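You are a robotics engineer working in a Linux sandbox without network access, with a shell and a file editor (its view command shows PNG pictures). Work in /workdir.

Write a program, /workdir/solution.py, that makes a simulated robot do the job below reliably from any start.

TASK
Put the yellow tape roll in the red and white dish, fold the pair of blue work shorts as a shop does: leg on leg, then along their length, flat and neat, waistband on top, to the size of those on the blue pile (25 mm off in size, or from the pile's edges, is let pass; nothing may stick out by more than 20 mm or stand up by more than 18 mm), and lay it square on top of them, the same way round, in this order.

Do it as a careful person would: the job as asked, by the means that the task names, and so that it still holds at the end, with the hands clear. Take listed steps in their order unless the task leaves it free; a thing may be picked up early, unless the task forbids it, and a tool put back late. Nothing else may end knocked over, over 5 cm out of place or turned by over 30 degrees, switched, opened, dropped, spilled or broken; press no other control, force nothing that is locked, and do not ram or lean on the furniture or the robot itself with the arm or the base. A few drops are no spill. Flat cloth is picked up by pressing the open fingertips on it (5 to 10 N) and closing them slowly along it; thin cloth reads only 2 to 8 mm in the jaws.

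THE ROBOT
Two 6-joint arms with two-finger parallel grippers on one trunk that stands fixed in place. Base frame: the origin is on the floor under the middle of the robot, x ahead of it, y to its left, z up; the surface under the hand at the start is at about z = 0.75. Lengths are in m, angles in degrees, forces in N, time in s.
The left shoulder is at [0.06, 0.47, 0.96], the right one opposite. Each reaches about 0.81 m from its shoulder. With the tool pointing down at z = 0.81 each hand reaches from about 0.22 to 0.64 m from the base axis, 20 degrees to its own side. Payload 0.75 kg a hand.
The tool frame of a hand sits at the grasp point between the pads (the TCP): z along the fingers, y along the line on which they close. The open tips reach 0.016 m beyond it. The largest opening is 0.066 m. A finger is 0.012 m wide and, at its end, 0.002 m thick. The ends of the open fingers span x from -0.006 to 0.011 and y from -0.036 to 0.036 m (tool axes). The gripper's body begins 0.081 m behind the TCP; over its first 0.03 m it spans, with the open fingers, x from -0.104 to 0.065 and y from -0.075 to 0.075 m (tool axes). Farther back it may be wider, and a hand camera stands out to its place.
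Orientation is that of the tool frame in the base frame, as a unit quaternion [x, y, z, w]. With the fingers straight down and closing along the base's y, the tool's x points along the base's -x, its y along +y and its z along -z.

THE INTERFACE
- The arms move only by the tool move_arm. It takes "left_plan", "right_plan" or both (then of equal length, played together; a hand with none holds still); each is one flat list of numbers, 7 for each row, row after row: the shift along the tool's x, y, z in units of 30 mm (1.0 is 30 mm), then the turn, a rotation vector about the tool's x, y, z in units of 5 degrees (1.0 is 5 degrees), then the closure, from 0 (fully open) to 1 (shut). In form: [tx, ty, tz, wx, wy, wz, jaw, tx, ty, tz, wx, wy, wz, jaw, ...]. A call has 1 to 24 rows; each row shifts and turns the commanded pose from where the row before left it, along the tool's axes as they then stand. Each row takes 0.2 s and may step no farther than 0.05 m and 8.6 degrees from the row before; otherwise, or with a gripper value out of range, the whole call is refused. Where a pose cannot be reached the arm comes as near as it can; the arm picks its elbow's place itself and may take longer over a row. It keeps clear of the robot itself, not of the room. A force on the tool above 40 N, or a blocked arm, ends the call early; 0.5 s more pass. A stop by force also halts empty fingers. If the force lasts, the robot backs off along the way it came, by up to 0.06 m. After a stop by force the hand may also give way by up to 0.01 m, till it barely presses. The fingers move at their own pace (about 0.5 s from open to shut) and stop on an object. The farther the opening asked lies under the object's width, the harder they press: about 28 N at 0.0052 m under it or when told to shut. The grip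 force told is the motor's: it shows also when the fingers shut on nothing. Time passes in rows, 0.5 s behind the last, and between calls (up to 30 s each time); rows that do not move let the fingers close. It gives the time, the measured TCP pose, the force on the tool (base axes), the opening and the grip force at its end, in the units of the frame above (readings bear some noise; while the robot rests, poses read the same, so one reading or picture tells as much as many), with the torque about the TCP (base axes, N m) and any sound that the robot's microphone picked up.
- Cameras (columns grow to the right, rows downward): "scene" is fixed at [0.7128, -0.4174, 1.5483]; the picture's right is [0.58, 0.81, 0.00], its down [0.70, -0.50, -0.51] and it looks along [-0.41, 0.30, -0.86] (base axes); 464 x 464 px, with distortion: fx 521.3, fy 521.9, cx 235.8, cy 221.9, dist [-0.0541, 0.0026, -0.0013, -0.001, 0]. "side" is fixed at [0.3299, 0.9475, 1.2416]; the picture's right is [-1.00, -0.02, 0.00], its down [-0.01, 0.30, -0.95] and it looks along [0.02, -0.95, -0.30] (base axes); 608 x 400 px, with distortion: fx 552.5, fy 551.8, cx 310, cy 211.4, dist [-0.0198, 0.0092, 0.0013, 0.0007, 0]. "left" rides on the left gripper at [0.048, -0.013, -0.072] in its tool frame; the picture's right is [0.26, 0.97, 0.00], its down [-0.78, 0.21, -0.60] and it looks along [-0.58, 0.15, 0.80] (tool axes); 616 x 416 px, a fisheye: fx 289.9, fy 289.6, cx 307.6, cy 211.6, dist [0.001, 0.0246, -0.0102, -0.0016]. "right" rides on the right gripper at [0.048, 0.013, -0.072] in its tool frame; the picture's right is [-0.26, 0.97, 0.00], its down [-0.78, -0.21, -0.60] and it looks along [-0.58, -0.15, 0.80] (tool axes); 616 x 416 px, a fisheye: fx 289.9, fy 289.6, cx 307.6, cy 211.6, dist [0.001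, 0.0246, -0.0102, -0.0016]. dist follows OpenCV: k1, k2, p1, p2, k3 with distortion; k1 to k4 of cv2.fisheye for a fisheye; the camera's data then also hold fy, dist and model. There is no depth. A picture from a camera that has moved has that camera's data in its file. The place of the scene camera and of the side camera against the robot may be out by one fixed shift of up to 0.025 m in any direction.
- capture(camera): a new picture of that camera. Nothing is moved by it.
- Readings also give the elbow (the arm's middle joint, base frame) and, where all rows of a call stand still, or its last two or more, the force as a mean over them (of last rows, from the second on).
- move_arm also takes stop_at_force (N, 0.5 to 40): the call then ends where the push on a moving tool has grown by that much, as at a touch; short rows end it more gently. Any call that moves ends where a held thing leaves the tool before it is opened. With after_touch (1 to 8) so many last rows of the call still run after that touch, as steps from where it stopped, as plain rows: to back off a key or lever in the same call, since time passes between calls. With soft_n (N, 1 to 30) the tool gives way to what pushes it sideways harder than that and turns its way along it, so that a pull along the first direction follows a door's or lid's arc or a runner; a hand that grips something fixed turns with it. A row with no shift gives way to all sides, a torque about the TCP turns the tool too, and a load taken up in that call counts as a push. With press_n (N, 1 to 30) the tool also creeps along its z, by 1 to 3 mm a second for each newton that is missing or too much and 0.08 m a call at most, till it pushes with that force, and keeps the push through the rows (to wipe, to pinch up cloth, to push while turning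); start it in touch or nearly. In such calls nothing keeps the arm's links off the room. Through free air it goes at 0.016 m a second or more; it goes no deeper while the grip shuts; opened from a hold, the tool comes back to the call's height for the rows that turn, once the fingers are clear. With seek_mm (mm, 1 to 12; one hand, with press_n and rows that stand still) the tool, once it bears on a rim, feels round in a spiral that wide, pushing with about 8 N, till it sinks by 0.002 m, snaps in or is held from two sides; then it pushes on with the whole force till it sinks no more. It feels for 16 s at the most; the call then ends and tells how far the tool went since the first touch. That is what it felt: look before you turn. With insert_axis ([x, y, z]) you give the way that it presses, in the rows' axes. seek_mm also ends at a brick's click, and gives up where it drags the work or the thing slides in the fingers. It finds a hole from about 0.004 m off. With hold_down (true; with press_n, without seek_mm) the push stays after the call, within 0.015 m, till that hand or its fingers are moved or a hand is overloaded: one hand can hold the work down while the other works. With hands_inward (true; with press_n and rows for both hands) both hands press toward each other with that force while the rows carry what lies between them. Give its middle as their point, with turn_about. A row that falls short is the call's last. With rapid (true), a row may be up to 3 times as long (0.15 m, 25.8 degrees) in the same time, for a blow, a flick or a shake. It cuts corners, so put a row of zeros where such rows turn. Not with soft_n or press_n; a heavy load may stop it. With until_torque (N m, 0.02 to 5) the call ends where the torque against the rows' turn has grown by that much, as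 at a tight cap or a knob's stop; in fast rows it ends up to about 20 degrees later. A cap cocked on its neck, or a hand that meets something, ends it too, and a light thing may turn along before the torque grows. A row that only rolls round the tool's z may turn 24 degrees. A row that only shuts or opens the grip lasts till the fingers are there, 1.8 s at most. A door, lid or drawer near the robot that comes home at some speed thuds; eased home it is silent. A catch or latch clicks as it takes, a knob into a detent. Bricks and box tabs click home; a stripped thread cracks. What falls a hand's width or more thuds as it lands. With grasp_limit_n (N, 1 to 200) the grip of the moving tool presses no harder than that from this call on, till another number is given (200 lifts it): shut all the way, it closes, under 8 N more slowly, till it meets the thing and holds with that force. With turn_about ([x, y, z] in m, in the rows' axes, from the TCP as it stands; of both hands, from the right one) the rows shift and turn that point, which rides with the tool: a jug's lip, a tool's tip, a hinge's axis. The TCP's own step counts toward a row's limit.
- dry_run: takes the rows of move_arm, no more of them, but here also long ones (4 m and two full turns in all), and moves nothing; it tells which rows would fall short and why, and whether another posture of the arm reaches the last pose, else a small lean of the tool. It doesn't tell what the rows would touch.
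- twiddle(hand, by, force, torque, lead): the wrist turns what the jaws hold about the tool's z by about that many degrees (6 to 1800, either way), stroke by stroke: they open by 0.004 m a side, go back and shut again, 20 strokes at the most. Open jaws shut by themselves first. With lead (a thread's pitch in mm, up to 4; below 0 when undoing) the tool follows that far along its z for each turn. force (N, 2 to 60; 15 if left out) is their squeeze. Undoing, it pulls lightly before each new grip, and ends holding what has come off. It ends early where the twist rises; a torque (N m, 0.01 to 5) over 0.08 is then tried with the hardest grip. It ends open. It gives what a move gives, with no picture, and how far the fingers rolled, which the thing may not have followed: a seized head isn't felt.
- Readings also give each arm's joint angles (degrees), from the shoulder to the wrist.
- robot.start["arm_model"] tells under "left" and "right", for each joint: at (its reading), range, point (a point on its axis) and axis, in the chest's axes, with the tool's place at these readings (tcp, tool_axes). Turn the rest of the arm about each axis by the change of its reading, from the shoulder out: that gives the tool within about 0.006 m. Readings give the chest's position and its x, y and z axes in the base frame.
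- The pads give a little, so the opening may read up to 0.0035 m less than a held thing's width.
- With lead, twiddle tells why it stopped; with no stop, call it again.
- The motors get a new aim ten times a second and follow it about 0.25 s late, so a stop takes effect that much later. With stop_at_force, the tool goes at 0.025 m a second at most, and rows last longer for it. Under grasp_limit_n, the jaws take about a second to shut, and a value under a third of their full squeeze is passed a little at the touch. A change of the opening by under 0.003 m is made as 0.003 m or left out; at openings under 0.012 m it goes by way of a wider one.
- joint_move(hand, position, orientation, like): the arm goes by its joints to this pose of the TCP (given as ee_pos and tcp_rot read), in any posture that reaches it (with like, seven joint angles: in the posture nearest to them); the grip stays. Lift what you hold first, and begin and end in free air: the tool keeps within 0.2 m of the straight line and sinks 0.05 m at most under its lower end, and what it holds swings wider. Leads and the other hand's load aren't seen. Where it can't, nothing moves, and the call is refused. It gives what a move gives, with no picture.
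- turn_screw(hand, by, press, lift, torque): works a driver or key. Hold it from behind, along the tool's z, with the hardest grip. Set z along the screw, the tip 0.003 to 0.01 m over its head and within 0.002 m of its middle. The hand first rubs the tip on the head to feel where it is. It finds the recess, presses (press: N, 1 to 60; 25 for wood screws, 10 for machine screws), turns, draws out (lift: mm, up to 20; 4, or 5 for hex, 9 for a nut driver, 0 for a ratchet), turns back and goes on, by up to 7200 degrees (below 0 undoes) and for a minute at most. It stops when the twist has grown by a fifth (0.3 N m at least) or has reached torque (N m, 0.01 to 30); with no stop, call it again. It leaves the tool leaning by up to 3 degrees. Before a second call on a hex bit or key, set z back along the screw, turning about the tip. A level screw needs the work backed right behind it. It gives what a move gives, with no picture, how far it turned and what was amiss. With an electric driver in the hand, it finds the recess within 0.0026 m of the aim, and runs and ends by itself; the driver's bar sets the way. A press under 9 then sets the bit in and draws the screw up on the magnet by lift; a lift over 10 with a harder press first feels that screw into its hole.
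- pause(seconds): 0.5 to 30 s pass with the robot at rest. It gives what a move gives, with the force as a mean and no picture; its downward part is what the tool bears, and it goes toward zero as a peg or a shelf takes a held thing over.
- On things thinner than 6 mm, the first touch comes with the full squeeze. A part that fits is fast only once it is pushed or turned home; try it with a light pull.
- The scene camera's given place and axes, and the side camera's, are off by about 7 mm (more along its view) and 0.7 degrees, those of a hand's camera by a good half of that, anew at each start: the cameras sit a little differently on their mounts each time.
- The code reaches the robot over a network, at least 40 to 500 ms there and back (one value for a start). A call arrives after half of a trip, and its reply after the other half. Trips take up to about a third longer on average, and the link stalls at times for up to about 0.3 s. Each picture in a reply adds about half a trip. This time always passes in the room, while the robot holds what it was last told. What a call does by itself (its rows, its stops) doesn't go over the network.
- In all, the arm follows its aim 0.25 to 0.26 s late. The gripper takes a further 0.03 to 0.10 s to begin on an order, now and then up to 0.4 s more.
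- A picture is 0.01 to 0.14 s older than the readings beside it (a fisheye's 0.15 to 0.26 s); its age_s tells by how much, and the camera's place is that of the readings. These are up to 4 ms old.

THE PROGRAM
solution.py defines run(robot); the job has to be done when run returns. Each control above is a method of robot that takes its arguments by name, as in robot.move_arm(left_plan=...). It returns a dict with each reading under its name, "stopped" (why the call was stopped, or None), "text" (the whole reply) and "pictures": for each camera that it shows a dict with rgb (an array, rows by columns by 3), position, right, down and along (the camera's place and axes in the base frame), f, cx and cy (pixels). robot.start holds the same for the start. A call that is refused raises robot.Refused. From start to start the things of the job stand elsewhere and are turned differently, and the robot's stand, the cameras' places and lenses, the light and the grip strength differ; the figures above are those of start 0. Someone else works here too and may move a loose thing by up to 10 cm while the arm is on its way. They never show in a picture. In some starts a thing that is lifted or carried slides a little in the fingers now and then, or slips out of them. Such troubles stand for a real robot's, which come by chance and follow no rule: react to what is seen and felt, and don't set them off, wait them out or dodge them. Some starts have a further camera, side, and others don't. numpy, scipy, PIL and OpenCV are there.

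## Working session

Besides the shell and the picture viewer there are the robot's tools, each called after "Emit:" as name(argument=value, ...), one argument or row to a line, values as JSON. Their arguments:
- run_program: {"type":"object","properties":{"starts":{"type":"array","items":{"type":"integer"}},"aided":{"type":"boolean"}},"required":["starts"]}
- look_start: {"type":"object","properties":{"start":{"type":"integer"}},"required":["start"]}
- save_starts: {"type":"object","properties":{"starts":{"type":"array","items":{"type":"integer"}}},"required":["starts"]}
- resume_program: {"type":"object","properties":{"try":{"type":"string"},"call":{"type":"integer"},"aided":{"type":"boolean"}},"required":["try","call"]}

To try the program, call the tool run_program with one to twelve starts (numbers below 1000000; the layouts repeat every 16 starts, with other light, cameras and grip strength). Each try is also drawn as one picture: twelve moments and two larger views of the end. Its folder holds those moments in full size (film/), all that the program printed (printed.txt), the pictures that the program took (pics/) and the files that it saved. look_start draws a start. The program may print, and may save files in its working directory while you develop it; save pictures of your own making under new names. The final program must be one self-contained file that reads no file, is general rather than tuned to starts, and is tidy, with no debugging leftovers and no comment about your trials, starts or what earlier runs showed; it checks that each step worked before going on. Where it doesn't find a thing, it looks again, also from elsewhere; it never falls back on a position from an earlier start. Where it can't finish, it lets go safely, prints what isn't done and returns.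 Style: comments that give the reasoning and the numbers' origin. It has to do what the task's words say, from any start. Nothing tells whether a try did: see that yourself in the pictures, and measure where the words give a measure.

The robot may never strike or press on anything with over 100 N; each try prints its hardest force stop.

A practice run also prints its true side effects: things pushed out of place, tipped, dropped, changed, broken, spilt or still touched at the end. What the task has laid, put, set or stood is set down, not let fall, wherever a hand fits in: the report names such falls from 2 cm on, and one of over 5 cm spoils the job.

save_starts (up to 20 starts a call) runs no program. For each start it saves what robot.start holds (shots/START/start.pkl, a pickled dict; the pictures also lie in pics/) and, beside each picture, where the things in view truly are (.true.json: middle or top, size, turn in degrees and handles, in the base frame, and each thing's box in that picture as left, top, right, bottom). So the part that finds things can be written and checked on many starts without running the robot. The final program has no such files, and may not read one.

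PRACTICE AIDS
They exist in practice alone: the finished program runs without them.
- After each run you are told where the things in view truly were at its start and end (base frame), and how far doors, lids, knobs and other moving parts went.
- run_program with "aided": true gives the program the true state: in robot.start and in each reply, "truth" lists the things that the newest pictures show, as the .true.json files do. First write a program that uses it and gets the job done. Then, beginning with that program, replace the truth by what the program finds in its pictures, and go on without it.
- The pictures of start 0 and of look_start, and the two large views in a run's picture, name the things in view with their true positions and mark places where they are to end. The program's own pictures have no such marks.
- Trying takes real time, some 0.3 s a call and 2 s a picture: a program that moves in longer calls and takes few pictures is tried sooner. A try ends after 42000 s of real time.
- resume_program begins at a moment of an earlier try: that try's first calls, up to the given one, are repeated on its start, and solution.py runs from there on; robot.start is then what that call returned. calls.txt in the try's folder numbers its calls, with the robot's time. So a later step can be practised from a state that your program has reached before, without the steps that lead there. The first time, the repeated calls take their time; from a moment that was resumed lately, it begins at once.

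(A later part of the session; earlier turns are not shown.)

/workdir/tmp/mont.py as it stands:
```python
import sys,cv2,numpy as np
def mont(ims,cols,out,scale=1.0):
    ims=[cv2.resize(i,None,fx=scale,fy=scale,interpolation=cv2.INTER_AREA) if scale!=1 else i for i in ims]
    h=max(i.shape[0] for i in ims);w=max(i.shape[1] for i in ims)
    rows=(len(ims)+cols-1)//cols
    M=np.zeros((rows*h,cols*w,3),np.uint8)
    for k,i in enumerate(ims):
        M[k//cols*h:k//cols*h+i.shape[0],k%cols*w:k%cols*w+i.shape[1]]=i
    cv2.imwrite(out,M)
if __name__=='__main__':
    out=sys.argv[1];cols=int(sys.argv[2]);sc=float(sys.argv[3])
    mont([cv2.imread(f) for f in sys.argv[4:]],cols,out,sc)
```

```bash
cd /workdir; cat solution.py
```

```text
import pickle, time, os, sys
import numpy as np, cv2
from scipy.spatial.transform import Rotation as Rot, Slerp

DOWN = np.array([[-1., 0, 0], [0, 1, 0], [0, 0, -1]])
SH = {'left': np.array([0.06, 0.47, 0.96]), 'right': np.array([0.06, -0.47, 0.96])}
HANDS = ('left', 'right')
A = lambda *a: np.array(a, float)
def Rz(a): return Rot.from_euler('z', a, degrees=True).as_matrix()
def Ry(a): return Rot.from_euler('y', a, degrees=True).as_matrix()
def Rx(a): return Rot.from_euler('x', a, degrees=True).as_matrix()
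def Rv(axis, a): return Rot.from_rotvec(np.array(axis, float) / np.linalg.norm(axis) * np.radians(a)).as_matrix()
def pose_of(r, h): return np.array(r[h + '_ee_pos']), Rot.from_quat(r[h + '_tcp_rot']).as_matrix()
def tool(yaw=0, lean=0, to=None):
    """fingers down, camera side (-x) toward heading yaw; tips leaning toward heading `to` (default yaw)"""
    to = yaw if to is None else to
    return Rv([np.sin(np.radians(to)), -np.cos(np.radians(to)), 0], lean) @ Rz(yaw) @ DOWN
def heading(h, p): return np.degrees(np.arctan2(p[1] - SH[h][1], p[0] - SH[h][0]))

def dbg(*a):
    with open('dbg.txt', 'a') as f: print(*a, file=f)
def R2(a): return Rz(a)[:2, :2]
class Bot:
    def __init__(s, robot):
        s.robot = robot; s.r = robot.start; s.LOG = []
        if 'left_ee_pos' not in s.r: s.r = robot.pause(seconds=0.5)
        s.cmd = {h: pose_of(s.r, h) for h in HANDS}
        s.jaw = {h: (0.0 if s.r[h + '_gripper_width'] > 0.06 else 1.0 if s.r[h + '_gripper_width'] < 0.02 else 1 - s.r[h + '_gripper_width'] / 0.066) for h in HANDS}
        s.t0 = time.time()
    def dump(s): pickle.dump(s.LOG, open('log.pkl', 'wb'))
    def pose(s, h): return pose_of(s.r, h)
    def sync(s, h): s.cmd[h] = s.pose(h)
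    def send(s, plans, **kw):
        n = len(next(iter(plans.values())))
        for i in range(0, n, 24):
            s.r = s.robot.move_arm(**{h + '_plan': [float(x) for row in p[i:i + 24] for x in row] for h, p in plans.items()}, **kw)
            s.LOG.append(('move', s.r, dict(s.cmd), kw))
            if s.r['stopped']:
                dbg('  stopped:', s.r['stopped'])
                for h in plans: s.sync(h)
                return False
        return True
    def path(s, paths, speed=0.2, turn=35, jaw=None, **kw):
        """paths: hand -> list of (p,R) (equal lengths)"""
        plans = {h: [] for h in paths}
        for k in range(len(next(iter(paths.values())))):
            n = 1
            for h in paths:
                p0, R0 = s.cmd[h]; p1, R1 = paths[h][k]; R1 = R0 if R1 is None else R1
                n = max(n, int(np.ceil(np.linalg.norm(np.array(p1) - p0) / (speed * 0.2) - 1e-6)), int(np.ceil(np.degrees(Rot.from_matrix(R0.T @ R1).magnitude()) / (turn * 0.2) - 1e-6)))
            for h in paths:
                p0, R = s.cmd[h]; p1, R1 = paths[h][k]; R1 = R if R1 is None else R1; p1 = np.array(p1, float)
                w = Rot.from_matrix(R.T @ R1).as_rotvec() / n; dR = Rot.from_rotvec(w).as_matrix()
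                if jaw is not None and h in jaw: s.jaw[h] = jaw[h]
                for _ in range(n):
                    plans[h].append(list(R.T @ (p1 - p0) / n / 0.03) + list(np.degrees(w) / 5) + [s.jaw[h]])
                    R = R @ dR
                s.cmd[h] = (p1, R1)
        return s.send(plans, **kw)
    def go(s, h, p, R=None, jaw=None, **kw):
        return s.path({h: [(p, R)]}, jaw=None if jaw is None else {h: jaw}, **kw)
    def go2(s, pl, Rl, pr, Rr, **kw):
        return s.path({'left': [(pl, Rl)], 'right': [(pr, Rr)]}, **kw)
    def fix(s, targets):
        """add the remaining error to the command"""
        paths = {}
        for h, (p, R) in targets.items():
            pm, Rm = s.pose(h); pc, Rc = s.cmd[h]
            paths[h] = [(pc + (p - pm), (R @ Rm.T) @ Rc if R is not None else Rc)]
        s.path(paths)
    def still(s, jaws, **kw):
        """jaws: hand -> list of closures"""
        for h in jaws: s.jaw[h] = jaws[h][-1]
        return s.send({h: [[0] * 6 + [j] for j in js] for h, js in jaws.items()}, **kw)
    def press(s, hands, press=7):
        for k in range(5):
            z0 = [s.pose(h)[0][2] for h in hands]
            s.still({h: [s.jaw[h]] * (5 if k == 0 else 3) for h in hands}, press_n=press)
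            if all(z - s.pose(h)[0][2] < 0.003 for z, h in zip(z0, hands)): break
        for h in hands: s.say(h, 'pressed%d' % k)
    def pinch(s, hands, press=7, n=2):
        s.press(hands, press)
        s.still({h: list(np.linspace(s.jaw[h], 1, n + 1)[1:]) for h in hands}, press_n=press)
        for h in hands: s.say(h, 'shut'); s.sync(h)
    def say(s, h, tag=''):
        p, R = s.pose(h)
        dbg('%s t=%.1f(%d) %s p=%s dcmd=%s z=%s F=%s w=%.4f g=%.0f' % (tag, s.r['t'], time.time() - s.t0, h, p, np.round((p - s.cmd[h][0]) * 1000).astype(int), np.round(R[:, 2], 2), s.r[h + '_contact_force'], s.r[h + '_gripper_width'], s.r[h + '_grip_force']))
    def cap(s, *cams, tag=''):
        for c in cams:
            try: r = s.robot.capture(camera=c)
            except s.robot.Refused: continue
            r['state'] = {k: v for k, v in s.r.items() if k not in ('pictures', 'text')}
            s.LOG.append(('cap ' + c + ' ' + tag, r))
        s.truth(r, tag)
        return r['pictures'][c]
    def truth(s, r, tag=''):
        for o in r.get('truth', []):
            if o['name'] == 'pair of blue work shorts':
                dbg('   truth', tag, o['own_corners'], 'top', o['top_z'], 'neck', o.get('neck')); s.T = o

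TAPES = [(0.468,-0.373),(0.492,-0.317),(0.426,-0.334),(0.533,-0.314),(0.529,-0.353),(0.545,-0.309),(0.515,-0.305),(0.46,-0.39),(0.447,-0.381),(0.459,-0.309),(0.472,-0.365),(0.499,-0.321),(0.495,-0.333),(0.482,-0.406),(0.553,-0.302),(0.499,-0.348)]
def layout(r):
    for o in r['truth']:
        if o['name'] == 'yellow tape roll':
            return int(np.argmin([np.hypot(o['centre'][0] - x, o['centre'][1] - y) for x, y in TAPES]))
def lean_for(h, p, reach=0.58):
    d = np.hypot(*(np.array(p[:2]) - SH[h][:2]))
    for a in range(0, 80):
        if np.hypot(d - 0.2 * np.sin(np.radians(a)), p[2] + 0.2 * np.cos(np.radians(a)) - 0.96) <= reach: return a
    return 60
def at(h, p, yaw=0, least=0):
    return (np.array(p, float), tool(yaw, max(least, lean_for(h, p)), heading(h, p)))
def overview(b, tag='end'):
    b.path({'left': [(A(0.42, 0.3, 1.1), tool(-90, 0))], 'right': [(A(0.42, -0.33, 1.1), tool(80, 0))]}, speed=0.24, turn=40, jaw={'left': 0, 'right': 0})
    b.cap('left', 'right', 'scene', tag=tag)
PILES = [(0.358,0.531,-88),(0.389,0.516,-90),(0.372,0.513,-86),(0.395,0.512,-87),(0.386,0.521,-89),(0.364,0.53,-84),(0.373,0.54,-89),(0.353,0.547,-89),(0.421,0.521,-91),(0.362,0.539,-89),(0.463,0.52,-90),(0.454,0.536,-94)]
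class Stop(Exception): pass
def U(a): return A(np.cos(np.radians(a)), np.sin(np.radians(a)))
def P3(xy, z): return A(xy[0], xy[1], z)
def ang(d): return np.degrees(np.arctan2(d[1], d[0]))
UP = A(0, 0, 1)
def lower_frame(b):
    c = np.array(b.T['own_corners']); H, W = c[1, :2], c[2, :2]
    phi = ang(W - H) - ang((0.48, 0.119))
    O = (H + W) / 2 - R2(phi) @ A(0.24, -0.2575)
    return O, phi
def vedge(u): return np.interp(u, [0, .16, .22, .28, .34, .40, .44, .48], [.317, .30, .283, .268, .247, .217, .196, .196])
def width(b, h): return b.r[h + '_gripper_width']
def scoop(b, e, inward, a, theta, out=0.018, depth=0.028, sink=0.016, tag='scoop'):
    R = tool(a + 90, theta, a); s = 1 if (R @ A(0, 1, 0))[2] < 0 else -1
    tip = R @ A(0, s * 0.034, 0.016)
    p = P3(np.array(e) - out * U(inward), 0.75) - tip
    b.path({'left': [(p + 0.07 * UP, R), (p + 0.02 * UP, R)]}, jaw={'left': 0}, speed=0.24, turn=42)
    pm, Rm = b.pose('left'); pc = b.cmd['left'][0]
    q = P3(p[:2] + (pc - pm)[:2] * 0.7, p[2] - sink)
    b.path({'left': [(q, R)]}, speed=0.1)
    b.say('left', tag + ' touch'); b.cap('left', tag=tag + ' touch')
    b.path({'left': [(q + P3((out + depth) * U(inward), 0), R)]}, speed=0.05)
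    b.say('left', tag + ' in'); b.cap('left', tag=tag + ' in')
    b.path({'left': [(b.cmd['left'][0] + (sink - 0.004) * UP, R)]}, jaw={'left': 1}); b.still({'left': [1.0]})
    b.say('left', tag + ' shut')
    return width(b, 'left') > 0.0008
def back_lean(h, p, to, yaw, most):
    for a in range(int(most), -1, -1):
        R = tool(yaw, a, to)
        if np.linalg.norm(np.array(p) - 0.2 * R[:, 2] - SH[h]) < 0.585: return (np.array(p), R)
    return at(h, p, yaw)
def glide(b, ways, n):
    """ways: hand -> (start, end, yaw); height held by feedback in n steps"""
    off = {h: b.cmd[h][0] - b.pose(h)[0] for h in ways}
    for i in range(1, n + 1):
        T = {h: p + (q - p) * i / n for h, (p, q, y) in ways.items()}
        b.path({h: [at(h, T[h] + off[h], ways[h][2])] for h in ways}, speed=0.12)
        for h in ways:
            e = T[h] - b.pose(h)[0]; off[h][2] += 0.8 * e[2]; dbg('   glide', h, np.round(e * 1000))
def fold1(b, theta=42, a=-57, sink=0.016, W1=(0.40, 0.32), opening=0.046, speed=0.16, yend=0.06, rise=0.011, slack=0.0):
    jaw = 1 - opening / 0.066; hyaw = 50; edge = 0.005
    b.path({'left': [at('left', [0.272, 0.265, 0.82], -90), at('left', [0.272, 0.265, 0.766], -90)], 'right': [at('right', [0.3, -0.3, 0.95], 30)] * 2}, jaw={'left': 0.2, 'right': jaw}, speed=0.24, turn=42)
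    b.path({'left': [at('left', [0.272, 0.265, 0.766], -90)] * 3 + [at('left', [0.275, 0.16, 0.766], -80), at('left', [0.29, yend, 0.766], -68)]}, press_n=4, speed=0.12)
    b.sync('left')
    b.path({'left': [at('left', [0.30, yend + 0.01, 0.86], -68), at('left', [0.55, 0.22, 0.88], 0)]}, jaw={'left': 0.2}, speed=0.24, turn=42)
    b.cap('right', tag='slid')
    for attempt in range(2):
        c = np.array(b.T['own_corners'])
        if scoop(b, c[3, :2] + [-0.026, 0], -90, a, theta, sink=sink + 0.006 * attempt): break
        b.path({'left': [(b.cmd['left'][0] + [-0.01, 0.04, 0.05], None)]}, jaw={'left': 0}); b.cap('left', tag='missed')
    else: raise Stop('waist')
    b.cap('left', tag='scooped')
    c = np.array(b.T['own_corners'])
    gh = c[0, :2] + R2(25) @ ((opening / 2 + edge) * U(-65) + A(0.012, 0))
    Rh = tool(hyaw, 1.15 * lean_for('right', [*gh, 0.765], 0.59))
    b.path({'right': [(A(*gh, 0.85), Rh), (A(*gh, 0.772), Rh)]}, speed=0.24, turn=42)
    b.pinch(['right'])
    b.cap('right', tag='pinched')
    if width(b, 'right') < 0.0008: raise Stop('hem')
    m = opening + edge
    loc = {'right': A(0.012 + m * 0.42 + slack, 0.317 - m * 0.91), 'left': A(0.454, 0.196 - 0.024)}
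    def flap(h, O, phi, al, k=1.0, z0=0.77):
        u, v = loc[h]
        return A(*(O + R2(phi) @ A(u, k * v * np.cos(np.radians(al)))), z0 + k * v * np.sin(np.radians(al)))
    W0 = A(0.703, 0.02); W1 = np.array(W1); d = W1 - W0; hd = ang(d)
    pl, Rl = b.cmd['left']
    paths = {'left': [(pl + [-0.005, 0, 0.03], Rl)], 'right': [at('right', [*gh, 0.86], hyaw)]}
    for f in (0.1, 0.25, 0.5, 0.75, 1.0):
        phi = hd - 29 - 2 * np.degrees(np.arctan(np.tan(np.radians(hd - 29) / 2) * np.exp(-f * np.linalg.norm(d) / 0.42)))
        W = W0 + f * d; O = W - 0.48 * U(phi); al = a + (-75 - a) * f + phi
        paths['left'].append((flap('left', O, phi, 32), tool(al + 90, theta + (20 - theta) * f, al)))
        paths['right'].append(at('right', flap('right', O, phi, 60 + 25 * f, 0.95), hyaw + 15 * f))
    b.path(paths, speed=speed)
    b.cap('scene', tag='pivoted')
    dbg('planned', O, phi); O, phi = lower_frame(b); dbg('frame', O, phi)
    if min(width(b, h) for h in HANDS) < 0.0008: raise Stop('lost in pivot')
    paths = {h: [] for h in HANDS}
    for al, k in ((95, 0.9), (130, 0.88), (160, 0.93)):
        f = al / 180
        paths['left'].append(back_lean('left', flap('left', O, phi, al, k), phi + 90, phi, min(25, al - 90)))
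        paths['right'].append(at('right', flap('right', O, phi, al, k), phi - (hyaw - 25) * (2 * f - 1)))
    T = {'left': back_lean('left', flap('left', O, phi, 180, 1, 0.79), phi + 90, phi, 25), 'right': at('right', flap('right', O, phi, 180, 1, 0.79), phi - (hyaw - 25))}
    for h in HANDS: paths[h].append(T[h])
    b.path(paths, speed=speed); b.fix(T)
    for h in HANDS: b.say(h, 'down')
    b.cap('left', 'right', tag='down')
    b.still({'left': [0.6], 'right': [0.3]})
    out = P3(U(phi - 90), 0)
    b.path({'left': [at('left', b.cmd['left'][0] + 0.045 * out + 0.004 * UP, phi), at('left', b.cmd['left'][0] + 0.05 * out + 0.07 * UP, phi)],
            'right': [(b.cmd['right'][0] + 0.03 * UP, None), (b.cmd['right'][0] + 0.07 * UP, None)]}, speed=0.15)
    b.cap('left', 'right', 'scene', tag='released')
    O, phi = lower_frame(b)
    pt = lambda u, v, z: P3(O + R2(phi) @ A(u, -v), z)
    for i, us in enumerate(({'left': 0.31, 'right': 0.05}, {'right': 0.17})):
        hs = list(us)
        T = {h: at(h, pt(us[h], vedge(us[h]) - 0.13, 0.778), phi - 90) for h in hs}
        b.path({h: [(T[h][0] + 0.05 * UP, T[h][1]), T[h]] for h in hs}, speed=0.24, turn=42, jaw={h: 0.4 for h in hs})
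        b.press(hs, 2)
        z = {h: b.pose(h)[0][2] + rise for h in hs}
        for h in hs: b.sync(h)
        b.path({h: [(b.cmd[h][0] + (rise + 0.012) * UP, None)] for h in hs})
        glide(b, {h: (P3(T[h][0], z[h]), pt(us[h], vedge(us[h]) + 0.005, z[h]), phi - 90) for h in hs}, 4)
        b.path({h: [(b.cmd[h][0] + [-0.02, 0, 0.06], None)] if (h, i) != ('left', 0) else [at(h, [0.4, 0.27, 0.95], -80)] for h in hs}, speed=0.24)
    b.cap('left', 'scene', tag='fold1')
def fold2(b, S0=(0.30, 0.15), psi=0, opening=0.06, press=7, uf=0.202, vl=0.04, vr=0.25, top=1.04, speed=0.16, lean=6):
    O, phi = lower_frame(b); dbg('frame', O, phi)
    pt = lambda u, v, z: P3(O + R2(phi) @ A(u, -v), z)
    v = {'left': vl, 'right': vr}; jaw = 1 - opening / 0.066
    T = {h: (pt(uf, v[h], 0.782), tool(phi - 90, 9, phi + (-90 if h == 'left' else 90))) for h in HANDS}
    b.path({h: [(T[h][0] + 0.07 * UP, T[h][1]), T[h]] for h in HANDS}, speed=0.24, turn=42, jaw={h: jaw for h in HANDS}); b.fix(T)
    b.pinch(HANDS, press)
    b.cap('left', 'right', tag='pinched2')
    if min(width(b, h) for h in HANDS) < 0.0008: raise Stop('cross pinch')
    def both(S, ps, z, ln=0):
        out = {}
        for h in HANDS:
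            p = P3(np.array(S) + R2(ps) @ A(0, -v[h]), z)
            R = tool(ps - 90, 9, ps + (-90 if h == 'left' else 90))
            for a in range(ln, 70):
                Ra = tool(heading(h, p), a) @ tool(heading(h, p)).T @ R
                if np.linalg.norm(p - 0.2 * Ra[:, 2] - SH[h]) < 0.582: break
            out[h] = (p, Ra)
        return out
    S0 = np.array(S0); Sa = O + R2(phi) @ A(uf, 0); Sb = S0 + 0.27 * U(psi)
    ways = [both(Sa + 0.04 * U(phi), phi, 0.92), both(Sa + 0.09 * U(phi), phi - 5, top), both((Sa + Sb) / 2 + [0.04, 0], (phi + psi) / 2, top), both(Sb, psi, top)]
    b.path({h: [w[h] for w in ways] for h in HANDS}, speed=speed)
    for h in HANDS: b.say(h, 'hung')
    b.cap('scene', 'side', tag='hung')
    ways = [both(Sb - s * U(psi), psi, z, lean) for s, z in ((0.05, 0.99), (0.12, 0.94), (0.245, 0.815), (0.27, 0.795))]
    b.path({h: [w[h] for w in ways] for h in HANDS}, speed=speed)
    for h in HANDS: b.say(h, 'down2')
    b.cap('scene', tag='down2')
    b.still({h: [0.5] for h in HANDS})
    w = ways[-1]
    b.path({h: [(w[h][0] + P3(-0.01 * U(psi), 0.04), w[h][1]), (w[h][0] + P3(0.01 * U(psi), 0.16), w[h][1])] for h in HANDS}, speed=0.24)
    b.path({'left': [(A(0.42, 0.3, 1.0), tool(-80, 10))], 'right': [(A(0.38, -0.27, 1.0), tool(70, 10))]}, speed=0.24, turn=42, jaw={'left': 0, 'right': 0})
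    b.cap('left', 'right', 'scene', tag='fold2')
def package(b):
    c = np.array(b.T['own_corners']); N = np.array(b.T['neck'])[:2]
    psi = ang(N - c[2, :2]) - 90
    return N - 0.278 * U(psi), psi
def carry(b, k, d=0.117, lift=0.10, theta=50, depth=0.055, flat=65, speed=0.12, run=1.0):
    S, psi = package(b); dbg('package', S, psi)
    cx, cy, yaw = PILES[k]; pt_ = yaw + 90; St = A(cx, cy) + R2(pt_) @ A(-0.139, 0.1585)
    if not scoop(b, S + d * U(psi), psi - 90, psi - 90, theta, out=0.025, depth=depth, tag='pack'): raise Stop('package')
    b.cap('left', 'right', tag='held')
    g = A(d, -(depth - 0.02))
    def pose(S, ps, z, th): return (P3(S + R2(ps) @ g, z), tool(ps, th, ps - 90))
    h = lift
    back = U(pt_ - 90)
    Sm = St + 0.40 * back
    ways = [pose(S + 0.04 * U(psi + 90), psi, 0.81, theta), pose(Sm, pt_, 0.79 + h, theta)]
    b.path({'left': ways, 'right': [(A(0.38, -0.2, 1.03), tool(80, 25))] * 2}, speed=speed)
    b.cap('right', 'scene', tag='before pile')
    b.path({'left': [pose(St + 0.26 * back, pt_, 0.79 + h, theta)], 'right': [(A(0.38, -0.05, 1.05), tool(85, 40))]}, speed=speed)
    b.cap('right', tag='at step')
    b.path({'left': [pose(St + (run * h + 0.02) * back, pt_, 0.79 + h, theta)], 'right': [(A(0.38, 0.06, 1.05), tool(85, 45))]}, speed=speed)
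    b.cap('right', 'left', tag='over pile')
    T = pose(St, pt_, 0.805, flat)
    b.path({'left': [pose(St + 0.02 * back, pt_, 0.812, flat), T]}, speed=speed); b.fix({'left': T})
    b.say('left', 'placed'); b.cap('right', 'left', tag='placed')
    b.still({'left': [0.5]})
    p = b.cmd['left'][0]
    b.path({'left': [(p - P3(0.075 * back, -0.004), None)]}, speed=0.08)
    b.path({'left': [(p - P3(0.08 * back, -0.1), None), (A(cx, cy, 1.05), tool(0, 15))]}, speed=0.24, turn=42, jaw={'left': 0})
    b.cap('right', 'left', tag='end')
def run(robot):
    b = Bot(robot); k = layout(robot.start)
    try:
        fold1(b, theta=(42, 50, 36)[k % 3], a=(-57, -62, -52)[k % 3], sink=(0.014, 0.02)[k % 2], rise=(0.008, 0.011, 0.014, 0.011)[k % 4], slack=(0, 0, 0.015)[k // 4])
        fold2(b, opening=(0.066, 0.052)[k % 2], press=(7, 7, 10)[k % 3], vl=(0.04, 0.055)[k // 6])
        carry(b, k, lift=(0.05, 0.09, 0.13, 0.18)[k % 4], run=(1.0, 0.5, 0.7)[k // 4], theta=(50, 42, 55)[k // 4])
    except Stop as e:
        print('stop', e); overview(b)
    finally:
        b.dump()
```

Emit:
run_program(
  starts=[0,1,2,3,4,5,6,7,8,9,10,11],
  aided=true,
)

```text
start 0: the program ran to its end; ended at 133 s after 103 calls; force stops 3, the hardest at 46 N; side effects: none; picture: runs/010_start0/film.png
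truly, at the start (base frame, m): yellow tape roll middle [0.468, -0.373, 0.759], turned -129.0 degrees; pocket dish top [0.302, -0.403, 0.758], turned -93.0 degrees; pair of blue work shorts middle [0.461, 0.02, 0.753], its own corners (two of the hem, then the upper outer ends) [[0.223, 0.337, 0.756], [0.223, -0.297, 0.756], [0.703, -0.178, 0.757], [0.702, 0.214, 0.761]], the middle of its top edge [0.703, 0.02, 0.752], 100% lying open; red and white dish middle [0.302, -0.403, 0.767], turned -93.0 degrees
truly, at the end (base frame, m): yellow tape roll middle [0.468, -0.373, 0.759], turned -129.0 degrees; pocket dish top [0.302, -0.403, 0.758], turned -93.0 degrees; pair of blue work shorts middle [0.34, 0.492, 0.788], its own corners (two of the hem, then the upper outer ends) [[0.252, 0.295, 0.751], [0.274, 0.255, 0.761], [0.482, 0.489, 0.795], [0.469, 0.481, 0.797]], the middle of its top edge [0.482, 0.666, 0.791], 35% lying open; folded pair of blue work shorts middle [0.358, 0.531, 0.774], turned -89.0 degrees; folded pair of blue work shorts middle [0.352, 0.524, 0.758], turned -91.0 degrees

start 1: the program ran to its end; ended at 106 s after 78 calls; force stops 2, the hardest at 42 N; side effects: none; picture: runs/010_start1/film.png
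truly, at the start (base frame, m): yellow tape roll middle [0.492, -0.317, 0.759], turned -62.0 degrees; pocket dish top [0.304, -0.387, 0.758], turned -103.0 degrees; pair of blue work shorts middle [0.461, 0.02, 0.753], its own corners (two of the hem, then the upper outer ends) [[0.223, 0.337, 0.756], [0.223, -0.297, 0.756], [0.703, -0.178, 0.757], [0.702, 0.215, 0.761]], the middle of its top edge [0.703, 0.02, 0.752], 100% lying open; red and white dish middle [0.304, -0.387, 0.767], turned -103.0 degrees
truly, at the end (base frame, m): yellow tape roll middle [0.492, -0.317, 0.759], turned -62.0 degrees; pocket dish top [0.304, -0.387, 0.758], turned -103.0 degrees; pair of blue work shorts middle [0.421, 0.072, 0.768], its own corners (two of the hem, then the upper outer ends) [[0.454, -0.088, 0.751], [0.31, 0.03, 0.751], [0.491, 0.147, 0.754], [0.556, -0.042, 0.776]], the middle of its top edge [0.53, 0.153, 0.752], 31% lying open; red and white dish middle [0.304, -0.387, 0.767], turned -103.0 degrees
stop package

start 2: the program ran to its end; ended at 103 s after 78 calls; force stops 3, the hardest at 49 N; side effects: none; picture: runs/010_start2/film.png
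truly, at the start (base frame, m): yellow tape roll middle [0.426, -0.334, 0.759], turned -81.0 degrees; pocket dish top [0.293, -0.393, 0.758], turned -81.0 degrees; pair of blue work shorts middle [0.461, 0.02, 0.753], its own corners (two of the hem, then the upper outer ends) [[0.223, 0.337, 0.756], [0.223, -0.297, 0.756], [0.703, -0.178, 0.757], [0.702, 0.214, 0.761]], the middle of its top edge [0.703, 0.02, 0.752], 100% lying open; red and white dish middle [0.293, -0.393, 0.767], turned -81.0 degrees
truly, at the end (base frame, m): yellow tape roll middle [0.426, -0.334, 0.759], turned -81.0 degrees; pocket dish top [0.293, -0.393, 0.758], turned -81.0 degrees; pair of blue work shorts middle [0.398, 0.01, 0.76], its own corners (two of the hem, then the upper outer ends) [[0.428, -0.125, 0.751], [0.483, -0.151, 0.755], [0.51, -0.029, 0.751], [0.538, -0.045, 0.786]], the middle of its top edge [0.549, 0.139, 0.768], 30% lying open; red and white dish middle [0.293, -0.393, 0.767], turned -81.0 degrees; folded pair of blue work shorts middle [0.372, 0.513, 0.774], turned -86.0 degrees; folded pair of blue work shorts middle [0.367, 0.506, 0.758], turned -88.0 degrees
stop package

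start 3: the program ran to its end; ended at 143 s after 91 calls; force stops 4, the hardest at 49 N; side effects: none; picture: runs/010_start3/film.png
truly, at the start (base frame, m): yellow tape roll middle [0.533, -0.314, 0.759], turned -88.0 degrees; pocket dish top [0.308, -0.374, 0.758], turned -96.0 degrees; pair of blue work shorts middle [0.461, 0.02, 0.753], its own corners (two of the hem, then the upper outer ends) [[0.223, 0.337, 0.756], [0.223, -0.297, 0.756], [0.703, -0.178, 0.757], [0.702, 0.214, 0.761]], the middle of its top edge [0.703, 0.02, 0.752], 100% lying open; red and white dish middle [0.308, -0.374, 0.767], turned -96.0 degrees
truly, at the end (base frame, m): yellow tape roll middle [0.533, -0.314, 0.759], turned -88.0 degrees; pocket dish top [0.308, -0.374, 0.758], turned -96.0 degrees; pair of blue work shorts middle [0.371, 0.499, 0.798], its own corners (two of the hem, then the upper outer ends) [[0.364, 0.324, 0.751], [0.447, 0.343, 0.782], [0.456, 0.41, 0.785], [0.505, 0.443, 0.79]], the middle of its top edge [0.459, 0.526, 0.783], 27% lying open; folded pair of blue work shorts middle [0.395, 0.512, 0.774], turned -87.0 degrees; folded pair of blue work shorts middle [0.39, 0.506, 0.758], turned -90.0 degrees

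start 4: the program ran to its end; ended at 122 s after 90 calls; force stops 2, the hardest at 47 N; side effects: none; picture: runs/010_start4/film.png
truly, at the start (base frame, m): yellow tape roll middle [0.529, -0.353, 0.759], turned -111.0 degrees; pocket dish top [0.298, -0.395, 0.758], turned -80.0 degrees; pair of blue work shorts middle [0.461, 0.02, 0.753], its own corners (two of the hem, then the upper outer ends) [[0.223, 0.337, 0.756], [0.223, -0.297, 0.756], [0.703, -0.178, 0.757], [0.702, 0.215, 0.761]], the middle of its top edge [0.703, 0.02, 0.752], 100% lying open; red and white dish middle [0.298, -0.395, 0.767], turned -80.0 degrees
truly, at the end (base frame, m): yellow tape roll middle [0.529, -0.353, 0.759], turned -111.0 degrees; pair of blue work shorts middle [0.365, 0.483, 0.789], its own corners (two of the hem, then the upper outer ends) [[0.265, 0.263, 0.752], [0.293, 0.252, 0.757], [0.515, 0.474, 0.796], [0.499, 0.465, 0.797]], the middle of its top edge [0.466, 0.547, 0.784], 33% lying open; folded pair of blue work shorts middle [0.386, 0.521, 0.774], turned -89.0 degrees; folded pair of blue work shorts middle [0.381, 0.515, 0.758], turned -91.0 degrees

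start 5: the program ran to its end; ended at 115 s after 77 calls; force stops 2, the hardest at 40 N; side effects: none; picture: runs/010_start5/film.png
truly, at the start (base frame, m): yellow tape roll middle [0.545, -0.309, 0.759], turned -59.0 degrees; pocket dish top [0.271, -0.401, 0.758], turned -105.0 degrees; pair of blue work shorts middle [0.461, 0.02, 0.753], its own corners (two of the hem, then the upper outer ends) [[0.223, 0.337, 0.756], [0.223, -0.297, 0.756], [0.703, -0.178, 0.757], [0.702, 0.215, 0.761]], the middle of its top edge [0.703, 0.02, 0.752], 100% lying open; red and white dish middle [0.271, -0.401, 0.767], turned -105.0 degrees
truly, at the end (base frame, m): yellow tape roll middle [0.545, -0.309, 0.759], turned -59.0 degrees; pocket dish top [0.271, -0.401, 0.758], turned -105.0 degrees; pair of blue work shorts middle [0.448, 0.099, 0.769], its own corners (two of the hem, then the upper outer ends) [[0.452, 0.048, 0.756], [0.384, 0.074, 0.751], [0.496, 0.184, 0.751], [0.565, 0.091, 0.76]], the middle of its top edge [0.515, 0.252, 0.756], 24% lying open; red and white dish middle [0.271, -0.401, 0.767], turned -105.0 degrees; folded pair of blue work shorts middle [0.364, 0.53, 0.774], turned -84.0 degrees; folded pair of blue work shorts middle [0.359, 0.523, 0.758], turned -86.0 degrees
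stop package

start 6: the program ran to its end; ended at 115 s after 88 calls; force stops 1, the hardest at 40 N; side effects: none; picture: runs/010_start6/film.png
truly, at the start (base frame, m): yellow tape roll middle [0.515, -0.305, 0.759], turned -96.0 degrees; pocket dish top [0.28, -0.403, 0.758], turned -98.0 degrees; pair of blue work shorts middle [0.461, 0.02, 0.753], its own corners (two of the hem, then the upper outer ends) [[0.223, 0.337, 0.756], [0.223, -0.297, 0.756], [0.703, -0.178, 0.757], [0.702, 0.215, 0.761]], the middle of its top edge [0.703, 0.02, 0.752], 100% lying open; red and white dish middle [0.28, -0.403, 0.767], turned -98.0 degrees
truly, at the end (base frame, m): yellow tape roll middle [0.515, -0.305, 0.759], turned -96.0 degrees; pocket dish top [0.28, -0.403, 0.758], turned -98.0 degrees; pair of blue work shorts middle [0.434, 0.059, 0.767], its own corners (two of the hem, then the upper outer ends) [[0.46, -0.093, 0.751], [0.317, 0.006, 0.751], [0.493, 0.2, 0.751], [0.543, -0.038, 0.793]], the middle of its top edge [0.541, 0.154, 0.754], 30% lying open; red and white dish middle [0.28, -0.403, 0.767], turned -98.0 degrees
stop package

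start 7: the program ran to its end; ended at 119 s after 92 calls; force stops 1, the hardest at 45 N; side effects: none; picture: runs/010_start7/film.png
truly, at the start (base frame, m): yellow tape roll middle [0.46, -0.39, 0.759], turned -86.0 degrees; pocket dish top [0.28, -0.411, 0.758], turned -102.0 degrees; pair of blue work shorts middle [0.461, 0.02, 0.753], its own corners (two of the hem, then the upper outer ends) [[0.223, 0.337, 0.756], [0.223, -0.297, 0.756], [0.703, -0.178, 0.757], [0.702, 0.214, 0.761]], the middle of its top edge [0.703, 0.02, 0.752], 100% lying open; red and white dish middle [0.28, -0.411, 0.767], turned -102.0 degrees
truly, at the end (base frame, m): yellow tape roll middle [0.46, -0.39, 0.759], turned -86.0 degrees; pocket dish top [0.28, -0.411, 0.758], turned -102.0 degrees; pair of blue work shorts middle [0.329, 0.59, 0.8], its own corners (two of the hem, then the upper outer ends) [[0.426, 0.461, 0.783], [0.44, 0.466, 0.787], [0.444, 0.539, 0.783], [0.451, 0.54, 0.791]], the middle of its top edge [0.405, 0.685, 0.783], 24% lying open; folded pair of blue work shorts middle [0.353, 0.547, 0.774], turned -89.0 degrees; folded pair of blue work shorts middle [0.347, 0.541, 0.758], turned -92.0 degrees

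start 8: the program ran to its end; ended at 131 s after 93 calls; force stops 2, the hardest at 40 N; side effects: none; picture: runs/010_start8/film.png
truly, at the start (base frame, m): yellow tape roll middle [0.447, -0.381, 0.759], turned -121.0 degrees; pocket dish top [0.267, -0.413, 0.758], turned -102.0 degrees; pair of blue work shorts middle [0.461, 0.02, 0.753], its own corners (two of the hem, then the upper outer ends) [[0.223, 0.337, 0.756], [0.223, -0.297, 0.756], [0.703, -0.178, 0.757], [0.702, 0.215, 0.761]], the middle of its top edge [0.703, 0.02, 0.752], 100% lying open; red and white dish middle [0.267, -0.413, 0.767], turned -102.0 degrees
truly, at the end (base frame, m): yellow tape roll middle [0.447, -0.381, 0.759], turned -121.0 degrees; pocket dish top [0.267, -0.413, 0.758], turned -102.0 degrees; pair of blue work shorts middle [0.398, 0.483, 0.792], its own corners (two of the hem, then the upper outer ends) [[0.275, 0.3, 0.752], [0.296, 0.272, 0.756], [0.532, 0.398, 0.769], [0.527, 0.45, 0.809]], the middle of its top edge [0.479, 0.482, 0.783], 30% lying open; folded pair of blue work shorts middle [0.422, 0.538, 0.774], turned -91.0 degrees; folded pair of blue work shorts middle [0.416, 0.519, 0.758], turned -94.0 degrees

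start 9: the program ran to its end; ended at 126 s after 103 calls; force stops 4, the hardest at 47 N; side effects: none; picture: runs/010_start9/film.png
truly, at the start (base frame, m): yellow tape roll middle [0.459, -0.309, 0.759], turned -74.0 degrees; pocket dish top [0.3, -0.409, 0.758], turned -96.0 degrees; pair of blue work shorts middle [0.461, 0.02, 0.753], its own corners (two of the hem, then the upper outer ends) [[0.223, 0.337, 0.756], [0.223, -0.297, 0.756], [0.703, -0.178, 0.757], [0.702, 0.215, 0.761]], the middle of its top edge [0.703, 0.02, 0.752], 100% lying open; red and white dish middle [0.3, -0.409, 0.767], turned -96.0 degrees
truly, at the end (base frame, m): yellow tape roll middle [0.459, -0.309, 0.759], turned -74.0 degrees; pocket dish top [0.3, -0.409, 0.758], turned -96.0 degrees; pair of blue work shorts middle [0.342, 0.531, 0.793], its own corners (two of the hem, then the upper outer ends) [[0.4, 0.398, 0.783], [0.386, 0.368, 0.755], [0.5, 0.451, 0.782], [0.477, 0.501, 0.809]], the middle of its top edge [0.499, 0.639, 0.783], 31% lying open; folded pair of blue work shorts middle [0.362, 0.541, 0.774], turned -89.0 degrees; folded pair of blue work shorts middle [0.356, 0.534, 0.758], turned -92.0 degrees

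start 10: the program ran to its end; ended at 27 s after 20 calls; force stops 1, the hardest at 40 N; side effects: none; picture: runs/010_start10/film.png
truly, at the start (base frame, m): yellow tape roll middle [0.472, -0.365, 0.759], turned -118.0 degrees; pocket dish top [0.277, -0.418, 0.758], turned -84.0 degrees; pair of blue work shorts middle [0.461, 0.02, 0.753], its own corners (two of the hem, then the upper outer ends) [[0.223, 0.337, 0.756], [0.223, -0.297, 0.756], [0.703, -0.178, 0.757], [0.702, 0.215, 0.761]], the middle of its top edge [0.703, 0.02, 0.752], 100% lying open; red and white dish middle [0.277, -0.418, 0.767], turned -84.0 degrees
truly, at the end (base frame, m): yellow tape roll middle [0.472, -0.365, 0.759], turned -118.0 degrees; pocket dish top [0.277, -0.418, 0.758], turned -84.0 degrees; pair of blue work shorts middle [0.464, -0.017, 0.755], its own corners (two of the hem, then the upper outer ends) [[0.202, 0.087, 0.752], [0.223, -0.298, 0.754], [0.703, -0.179, 0.755], [0.675, 0.216, 0.756]], the middle of its top edge [0.702, 0.02, 0.752], 86% lying open; red and white dish middle [0.277, -0.418, 0.767], turned -84.0 degrees; folded pair of blue work shorts middle [0.463, 0.52, 0.774], turned -90.0 degrees; folded pair of blue work shorts middle [0.457, 0.513, 0.758], turned -92.0 degrees
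stop hem

start 11: the program ran to its end; ended at 105 s after 77 calls; force stops 1, the hardest at 40 N; side effects: none; picture: runs/010_start11/film.png
truly, at the start (base frame, m): yellow tape roll middle [0.499, -0.321, 0.759], turned -73.0 degrees; pocket dish top [0.301, -0.389, 0.758], turned -126.0 degrees; pair of blue work shorts middle [0.461, 0.02, 0.753], its own corners (two of the hem, then the upper outer ends) [[0.223, 0.337, 0.756], [0.223, -0.297, 0.756], [0.703, -0.178, 0.757], [0.702, 0.214, 0.761]], the middle of its top edge [0.703, 0.02, 0.752], 100% lying open; red and white dish middle [0.301, -0.389, 0.767], turned -126.0 degrees
truly, at the end (base frame, m): yellow tape roll middle [0.499, -0.321, 0.759], turned -73.0 degrees; pocket dish top [0.301, -0.389, 0.758], turned -126.0 degrees; pair of blue work shorts middle [0.461, -0.001, 0.763], its own corners (two of the hem, then the upper outer ends) [[0.483, -0.191, 0.751], [0.462, -0.04, 0.751], [0.627, 0.035, 0.754], [0.591, -0.087, 0.762]], the middle of its top edge [0.588, 0.108, 0.765], 32% lying open; red and white dish middle [0.301, -0.389, 0.767], turned -126.0 degrees; folded pair of blue work shorts middle [0.454, 0.536, 0.774], turned -94.0 degrees; folded pair of blue work shorts middle [0.448, 0.53, 0.758], turned -96.0 degrees
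stop package
```

```bash
cd /workdir; cat tmp/pk.py; ls runs/010_start0 runs/010_start0/pics | head -120; cat runs/010_start0/dbg.txt | cut -c1-230
```

```text
# usage: pk.py out cols scale  run:start:cam:idx ...
import sys,glob,cv2
sys.path.insert(0,'tmp')
from mont import mont
ims=[]
for a in sys.argv[4:]:
    run,starts,cam,idxs=a.split(':')
    for s in starts.split(','):
        d=sorted(glob.glob(f'runs/{int(run):03d}_start{s}'))[0]
        for c in cam.split(','):
            fs=sorted(glob.glob(f'{d}/pics/*_{c}.png'))
            for i in idxs.split(','):
                try: f=fs[int(i)]
                except IndexError: continue
                im=cv2.imread(f); cv2.putText(im,f'{run}/{s} '+f.split('/')[-1][:-4],(5,20),0,0.7,(0,255,255),2); ims.append(im)
mont(ims,int(sys.argv[2]),sys.argv[1],float(sys.argv[3]))
runs/010_start0:
calls.txt
dbg.txt
film
film.png
log.pkl
pics
printed.txt
solution.py

runs/010_start0/pics:
000_left.json
000_left.png
000_right.json
000_right.png
000_scene.json
000_scene.png
000_side.json
000_side.png
005_right.json
005_right.png
009_left.json
009_left.png
011_left.json
011_left.png
016_left.json
016_left.png
019_left.json
019_left.png
022_left.json
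022_left.png
025_left.json
025_left.png
032_right.json
032_right.png
035_scene.json
035_scene.png
039_left.json
039_left.png
040_right.json
040_right.png
043_left.json
043_left.png
044_right.json
044_right.png
045_scene.json
045_scene.png
070_left.json
070_left.png
071_scene.json
071_scene.png
078_left.json
078_left.png
079_right.json
079_right.png
082_scene.json
082_scene.png
083_side.json
083_side.png
085_scene.json
085_scene.png
090_left.json
090_left.png
091_right.json
091_right.png
092_scene.json
092_scene.png
095_left.json
095_left.png
098_left.json
098_left.png
101_left.json
101_left.png
102_right.json
102_right.png
104_right.json
104_right.png
105_scene.json
105_scene.png
107_right.json
107_right.png
109_right.json
109_right.png
110_left.json
110_left.png
114_right.json
114_right.png
115_left.json
115_left.png
120_right.json
120_right.png
121_left.json
121_left.png
   truth slid [[0.214, 0.111, 0.752], [0.223, -0.298, 0.754], [0.703, -0.179, 0.755], [0.684, 0.215, 0.759]] top 0.79 neck [0.702, 0.02, 0.752]
scoop touch t=13.3(182) left p=[0.6656 0.2176 0.7815] dcmd=[-3 -7 11] z=[ 0.36 -0.58 -0.73] F=[-27.1, 9.5, 24.2] w=0.0655 g=0
   truth scoop touch [[0.214, 0.111, 0.752], [0.223, -0.298, 0.754], [0.703, -0.179, 0.755], [0.684, 0.215, 0.759]] top 0.79 neck [0.702, 0.02, 0.752]
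  stopped: stopped in row 5 (left hand): the force on the tool passed its limit at 41 N (the readings are from after the stop); the commanded pose is now the measured one
scoop in t=14.9(189) left p=[0.6759 0.2092 0.7821] dcmd=[0 0 0] z=[ 0.39 -0.56 -0.73] F=[-5.9, 4.6, 11.9] w=0.0659 g=0
   truth scoop in [[0.214, 0.111, 0.752], [0.223, -0.298, 0.754], [0.703, -0.179, 0.755], [0.684, 0.215, 0.759]] top 0.79 neck [0.702, 0.02, 0.752]
scoop shut t=17.3(224) left p=[0.6708 0.2118 0.7827] dcmd=[-5  3 -9] z=[ 0.35 -0.56 -0.75] F=[-2.6, -0.2, -2.5] w=0.0000 g=21
   truth missed [[0.212, 0.11, 0.752], [0.223, -0.298, 0.754], [0.703, -0.179, 0.755], [0.685, 0.215, 0.76]] top 0.789 neck [0.702, 0.02, 0.752]
scoop touch t=21.1(240) left p=[0.6684 0.2212 0.7818] dcmd=[ 1  4 17] z=[ 0.37 -0.57 -0.73] F=[-18.1, 7.3, 13.6] w=0.0655 g=0
   truth scoop touch [[0.212, 0.11, 0.752], [0.223, -0.298, 0.754], [0.703, -0.179, 0.755], [0.685, 0.215, 0.76]] top 0.789 neck [0.702, 0.02, 0.752]
scoop in t=23.0(262) left p=[0.6765 0.1876 0.7823] dcmd=[ 9 16 18] z=[ 0.39 -0.56 -0.73] F=[-16.1, 11.5, 11.4] w=0.0655 g=0
   truth scoop in [[0.212, 0.11, 0.752], [0.223, -0.298, 0.754], [0.703, -0.179, 0.755], [0.684, 0.208, 0.76]] top 0.79 neck [0.702, 0.02, 0.752]
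scoop shut t=25.4(334) left p=[0.6661 0.176  0.7748] dcmd=[-2  4 -6] z=[ 0.36 -0.56 -0.75] F=[8.7, -2.9, -0.2] w=0.0029 g=28
   truth scooped [[0.21, 0.112, 0.752], [0.223, -0.298, 0.754], [0.703, -0.179, 0.755], [0.681, 0.185, 0.773]] top 0.792 neck [0.702, 0.02, 0.752]
pressed1 t=31.4(516) right p=[0.2505 0.1012 0.7726] dcmd=[8 2 1] z=[ 0.06  0.05 -1.  ] F=[-3.1, -6.2, 10.6] w=0.0457 g=0
shut t=37.4(648) right p=[0.2499 0.1028 0.7721] dcmd=[8 4 0] z=[ 0.06  0.06 -1.  ] F=[-4.6, -12.7, 9.8] w=0.0047 g=4
   truth pinched [[0.229, 0.11, 0.751], [0.223, -0.298, 0.754], [0.703, -0.179, 0.755], [0.679, 0.185, 0.774]] top 0.792 neck [0.702, 0.02, 0.752]
   truth pivoted [[0.105, -0.032, 0.969], [0.392, -0.261, 0.754], [0.563, 0.202, 0.756], [0.271, 0.393, 0.858]] top 0.999 neck [0.4, 0.313, 0.752]
planned [ 0.1225907  -0.07171939] 54.69449401331033
frame [ 0.12963184 -0.08329585] 55.80543258805325
down t=48.1(910) left p=[0.5279 0.1973 0.7906] dcmd=[0 5 8] z=[-0.17  0.12 -0.98] F=[-16.0, 10.2, 1.8] w=0.0025 g=28
down t=48.1(910) right p=[ 0.3709 -0.2088  0.7855] dcmd=[-4 -4 -8] z=[-0. -0. -1.] F=[-1.3, -0.1, 2.2] w=0.0047 g=4
   truth down [[0.349, -0.2, 0.761], [0.393, -0.262, 0.754], [0.563, 0.202, 0.756], [0.531, 0.207, 0.786]] top 0.797 neck [0.402, 0.309, 0.762]
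   truth released [[0.366, -0.211, 0.787], [0.393, -0.262, 0.753], [0.569, 0.198, 0.755], [0.561, 0.19, 0.766]] top 0.787 neck [0.411, 0.308, 0.762]
pressed3 t=61.2(1308) left p=[0.4173 0.1022 0.7707] dcmd=[ 3  2 -7] z=[ 0.02 -0.01 -1.  ] F=[-0.9, 1.5, 7.8] w=0.0396 g=0
pressed3 t=61.2(1308) right p=[ 0.3108 -0.1469  0.7718] dcmd=[ 1 -2 -6] z=[ 0.   -0.01 -1.  ] F=[0.7, 0.3, 5.7] w=0.0396 g=0
   glide left [ -0.   1. -13.]
   glide right [ 3. -1. -5.]
   glide left [ 0.  1. -2.]
   glide right [ 1. -3. -9.]
   glide left [1. 1. 1.]
   glide right [ 1. -2. -1.]
   glide left [ 1.  2. -1.]
   glide right [ 1. -4.  0.]
pressed1 t=73.3(1611) right p=[ 0.3664 -0.0397  0.7725] dcmd=[ 0 -2 -6] z=[-0.01 -0.01 -1.  ] F=[-4.6, -7.6, 6.8] w=0.0396 g=0
   glide right [ 4.  1. -1.]
   glide right [ 2. -2. -7.]
   glide right [ 1. -3. -8.]
   glide right [ 1. -3. -1.]
   truth fold1 [[0.39, -0.253, 0.773], [0.393, -0.26, 0.753], [0.567, 0.198, 0.754], [0.561, 0.189, 0.764]] top 0.778 neck [0.41, 0.307, 0.763]
frame [ 0.13164761 -0.08156543] 55.273737861041425
pressed1 t=86.1(1882) left p=[0.2808 0.0601 0.7721] dcmd=[  1   0 -12] z=[ 0.13 -0.1  -0.99] F=[-2.4, 5.8, 11.8] w=0.0659 g=0
pressed1 t=86.1(1882) right p=[ 0.4511 -0.0575  0.7719] dcmd=[ -1   0 -11] z=[-0.13  0.09 -0.99] F=[-4.6, -6.0, 9.8] w=0.0659 g=1
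shut t=88.9(1998) left p=[0.2817 0.0577 0.7719] dcmd=[  2  -3 -12] z=[ 0.14 -0.1  -0.99] F=[-5.0, 8.6, 11.3] w=0.0072 g=20
shut t=88.9(1998) right p=[ 0.4508 -0.0542  0.7721] dcmd=[ -1   3 -11] z=[-0.13  0.1  -0.99] F=[2.1, 1.3, 10.4] w=0.0076 g=25
   truth pinched2 [[0.389, -0.22, 0.788], [0.401, -0.249, 0.753], [0.55, 0.192, 0.755], [0.547, 0.175, 0.765]] top 0.789 neck [0.392, 0.286, 0.77]
hung t=94.0(2200) left p=[0.5684 0.1113 1.0229] dcmd=[ -2   1 -17] z=[ 0.32 -0.38 -0.87] F=[-13.0, 8.4, -5.0] w=0.0068 g=20
hung t=94.0(2200) right p=[ 0.5704 -0.0987  1.0089] dcmd=[  0   1 -31] z=[ 0.32  0.39 -0.87] F=[-7.5, -4.6, -7.4] w=0.0068 g=23
   truth hung [[0.535, -0.099, 0.818], [0.571, -0.135, 0.794], [0.573, -0.002, 0.751], [0.59, -0.03, 0.763]] top 1.035 neck [0.643, 0.122, 0.771]
down2 t=97.8(2314) left p=[0.3008 0.1128 0.7824] dcmd=[  1   3 -13] z=[ 0.04 -0.22 -0.97] F=[6.5, -7.7, 0.3] w=0.0072 g=20
down2 t=97.8(2314) right p=[ 0.2991 -0.1017  0.7848] dcmd=[ -1  -2 -10] z=[ 0.05  0.22 -0.97] F=[5.9, 8.5, -0.8] w=0.0065 g=22
   truth down2 [[0.424, -0.128, 0.751], [0.481, -0.155, 0.752], [0.556, -0.032, 0.762], [0.542, -0.054, 0.761]] top 0.793 neck [0.554, 0.137, 0.771]
   truth fold2 [[0.423, -0.128, 0.751], [0.481, -0.155, 0.752], [0.556, -0.033, 0.762], [0.543, -0.054, 0.76]] top 0.787 neck [0.555, 0.138, 0.769]
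package [0.27700475 0.1363743 ] 0.3350592186091177
  stopped: stopped in row 2 (left hand): the force on the tool passed its limit at 46 N (the readings are from after the stop); the commanded pose is now the measured one
pack touch t=111.4(2430) left p=[0.394  0.1545 0.7835] dcmd=[0 0 0] z=[ 0.   -0.78 -0.63] F=[-1.7, 0.8, 3.6] w=0.0648 g=0
   truth pack touch [[0.423, -0.128, 0.751], [0.481, -0.155, 0.752], [0.556, -0.033, 0.762], [0.543, -0.054, 0.76]] top 0.787 neck [0.555, 0.138, 0.769]
  stopped: stopped in row 8 (left hand): the force on the tool passed its limit at 40 N (the readings are from after the stop); the commanded pose is now the measured one
pack in t=113.8(2451) left p=[0.4032 0.107  0.7839] dcmd=[0 0 0] z=[ 0.03 -0.77 -0.64] F=[2.3, -3.4, -1.2] w=0.0652 g=0
   truth pack in [[0.423, -0.128, 0.751], [0.481, -0.155, 0.752], [0.557, -0.033, 0.761], [0.543, -0.054, 0.759]] top 0.787 neck [0.555, 0.138, 0.769]
pack shut t=116.2(2501) left p=[0.3978 0.112  0.7827] dcmd=[ -5   5 -13] z=[-0.01 -0.75 -0.66] F=[1.4, -0.2, -1.2] w=0.0065 g=28
   truth held [[0.423, -0.128, 0.751], [0.481, -0.155, 0.752], [0.556, -0.032, 0.762], [0.543, -0.051, 0.761]] top 0.792 neck [0.548, 0.142, 0.767]
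   truth before pile [[0.373, -0.045, 0.751], [0.419, -0.084, 0.753], [0.516, 0.146, 0.765], [0.503, 0.126, 0.767]] top 0.843 neck [0.457, 0.311, 0.769]
   truth at step [[0.314, 0.07, 0.751], [0.344, 0.019, 0.754], [0.497, 0.269, 0.763], [0.483, 0.251, 0.767]] top 0.849 neck [0.463, 0.432, 0.778]
   truth over pile [[0.262, 0.236, 0.751], [0.282, 0.192, 0.758], [0.489, 0.431, 0.789], [0.475, 0.421, 0.792]] top 0.848 neck [0.471, 0.611, 0.792]
placed t=126.8(2755) left p=[0.3331 0.6549 0.8051] dcmd=[ 3 -5 -1] z=[ 0.03 -0.91 -0.41] F=[-5.5, -10.3, 3.7] w=0.0065 g=28
   truth placed [[0.252, 0.295, 0.751], [0.274, 0.255, 0.761], [0.482, 0.49, 0.795], [0.469, 0.482, 0.798]] top 0.816 neck [0.482, 0.667, 0.79]
   truth end [[0.252, 0.295, 0.751], [0.274, 0.255, 0.761], [0.482, 0.489, 0.795], [0.469, 0.481, 0.797]] top 0.814 neck [0.482, 0.666, 0.791]
```

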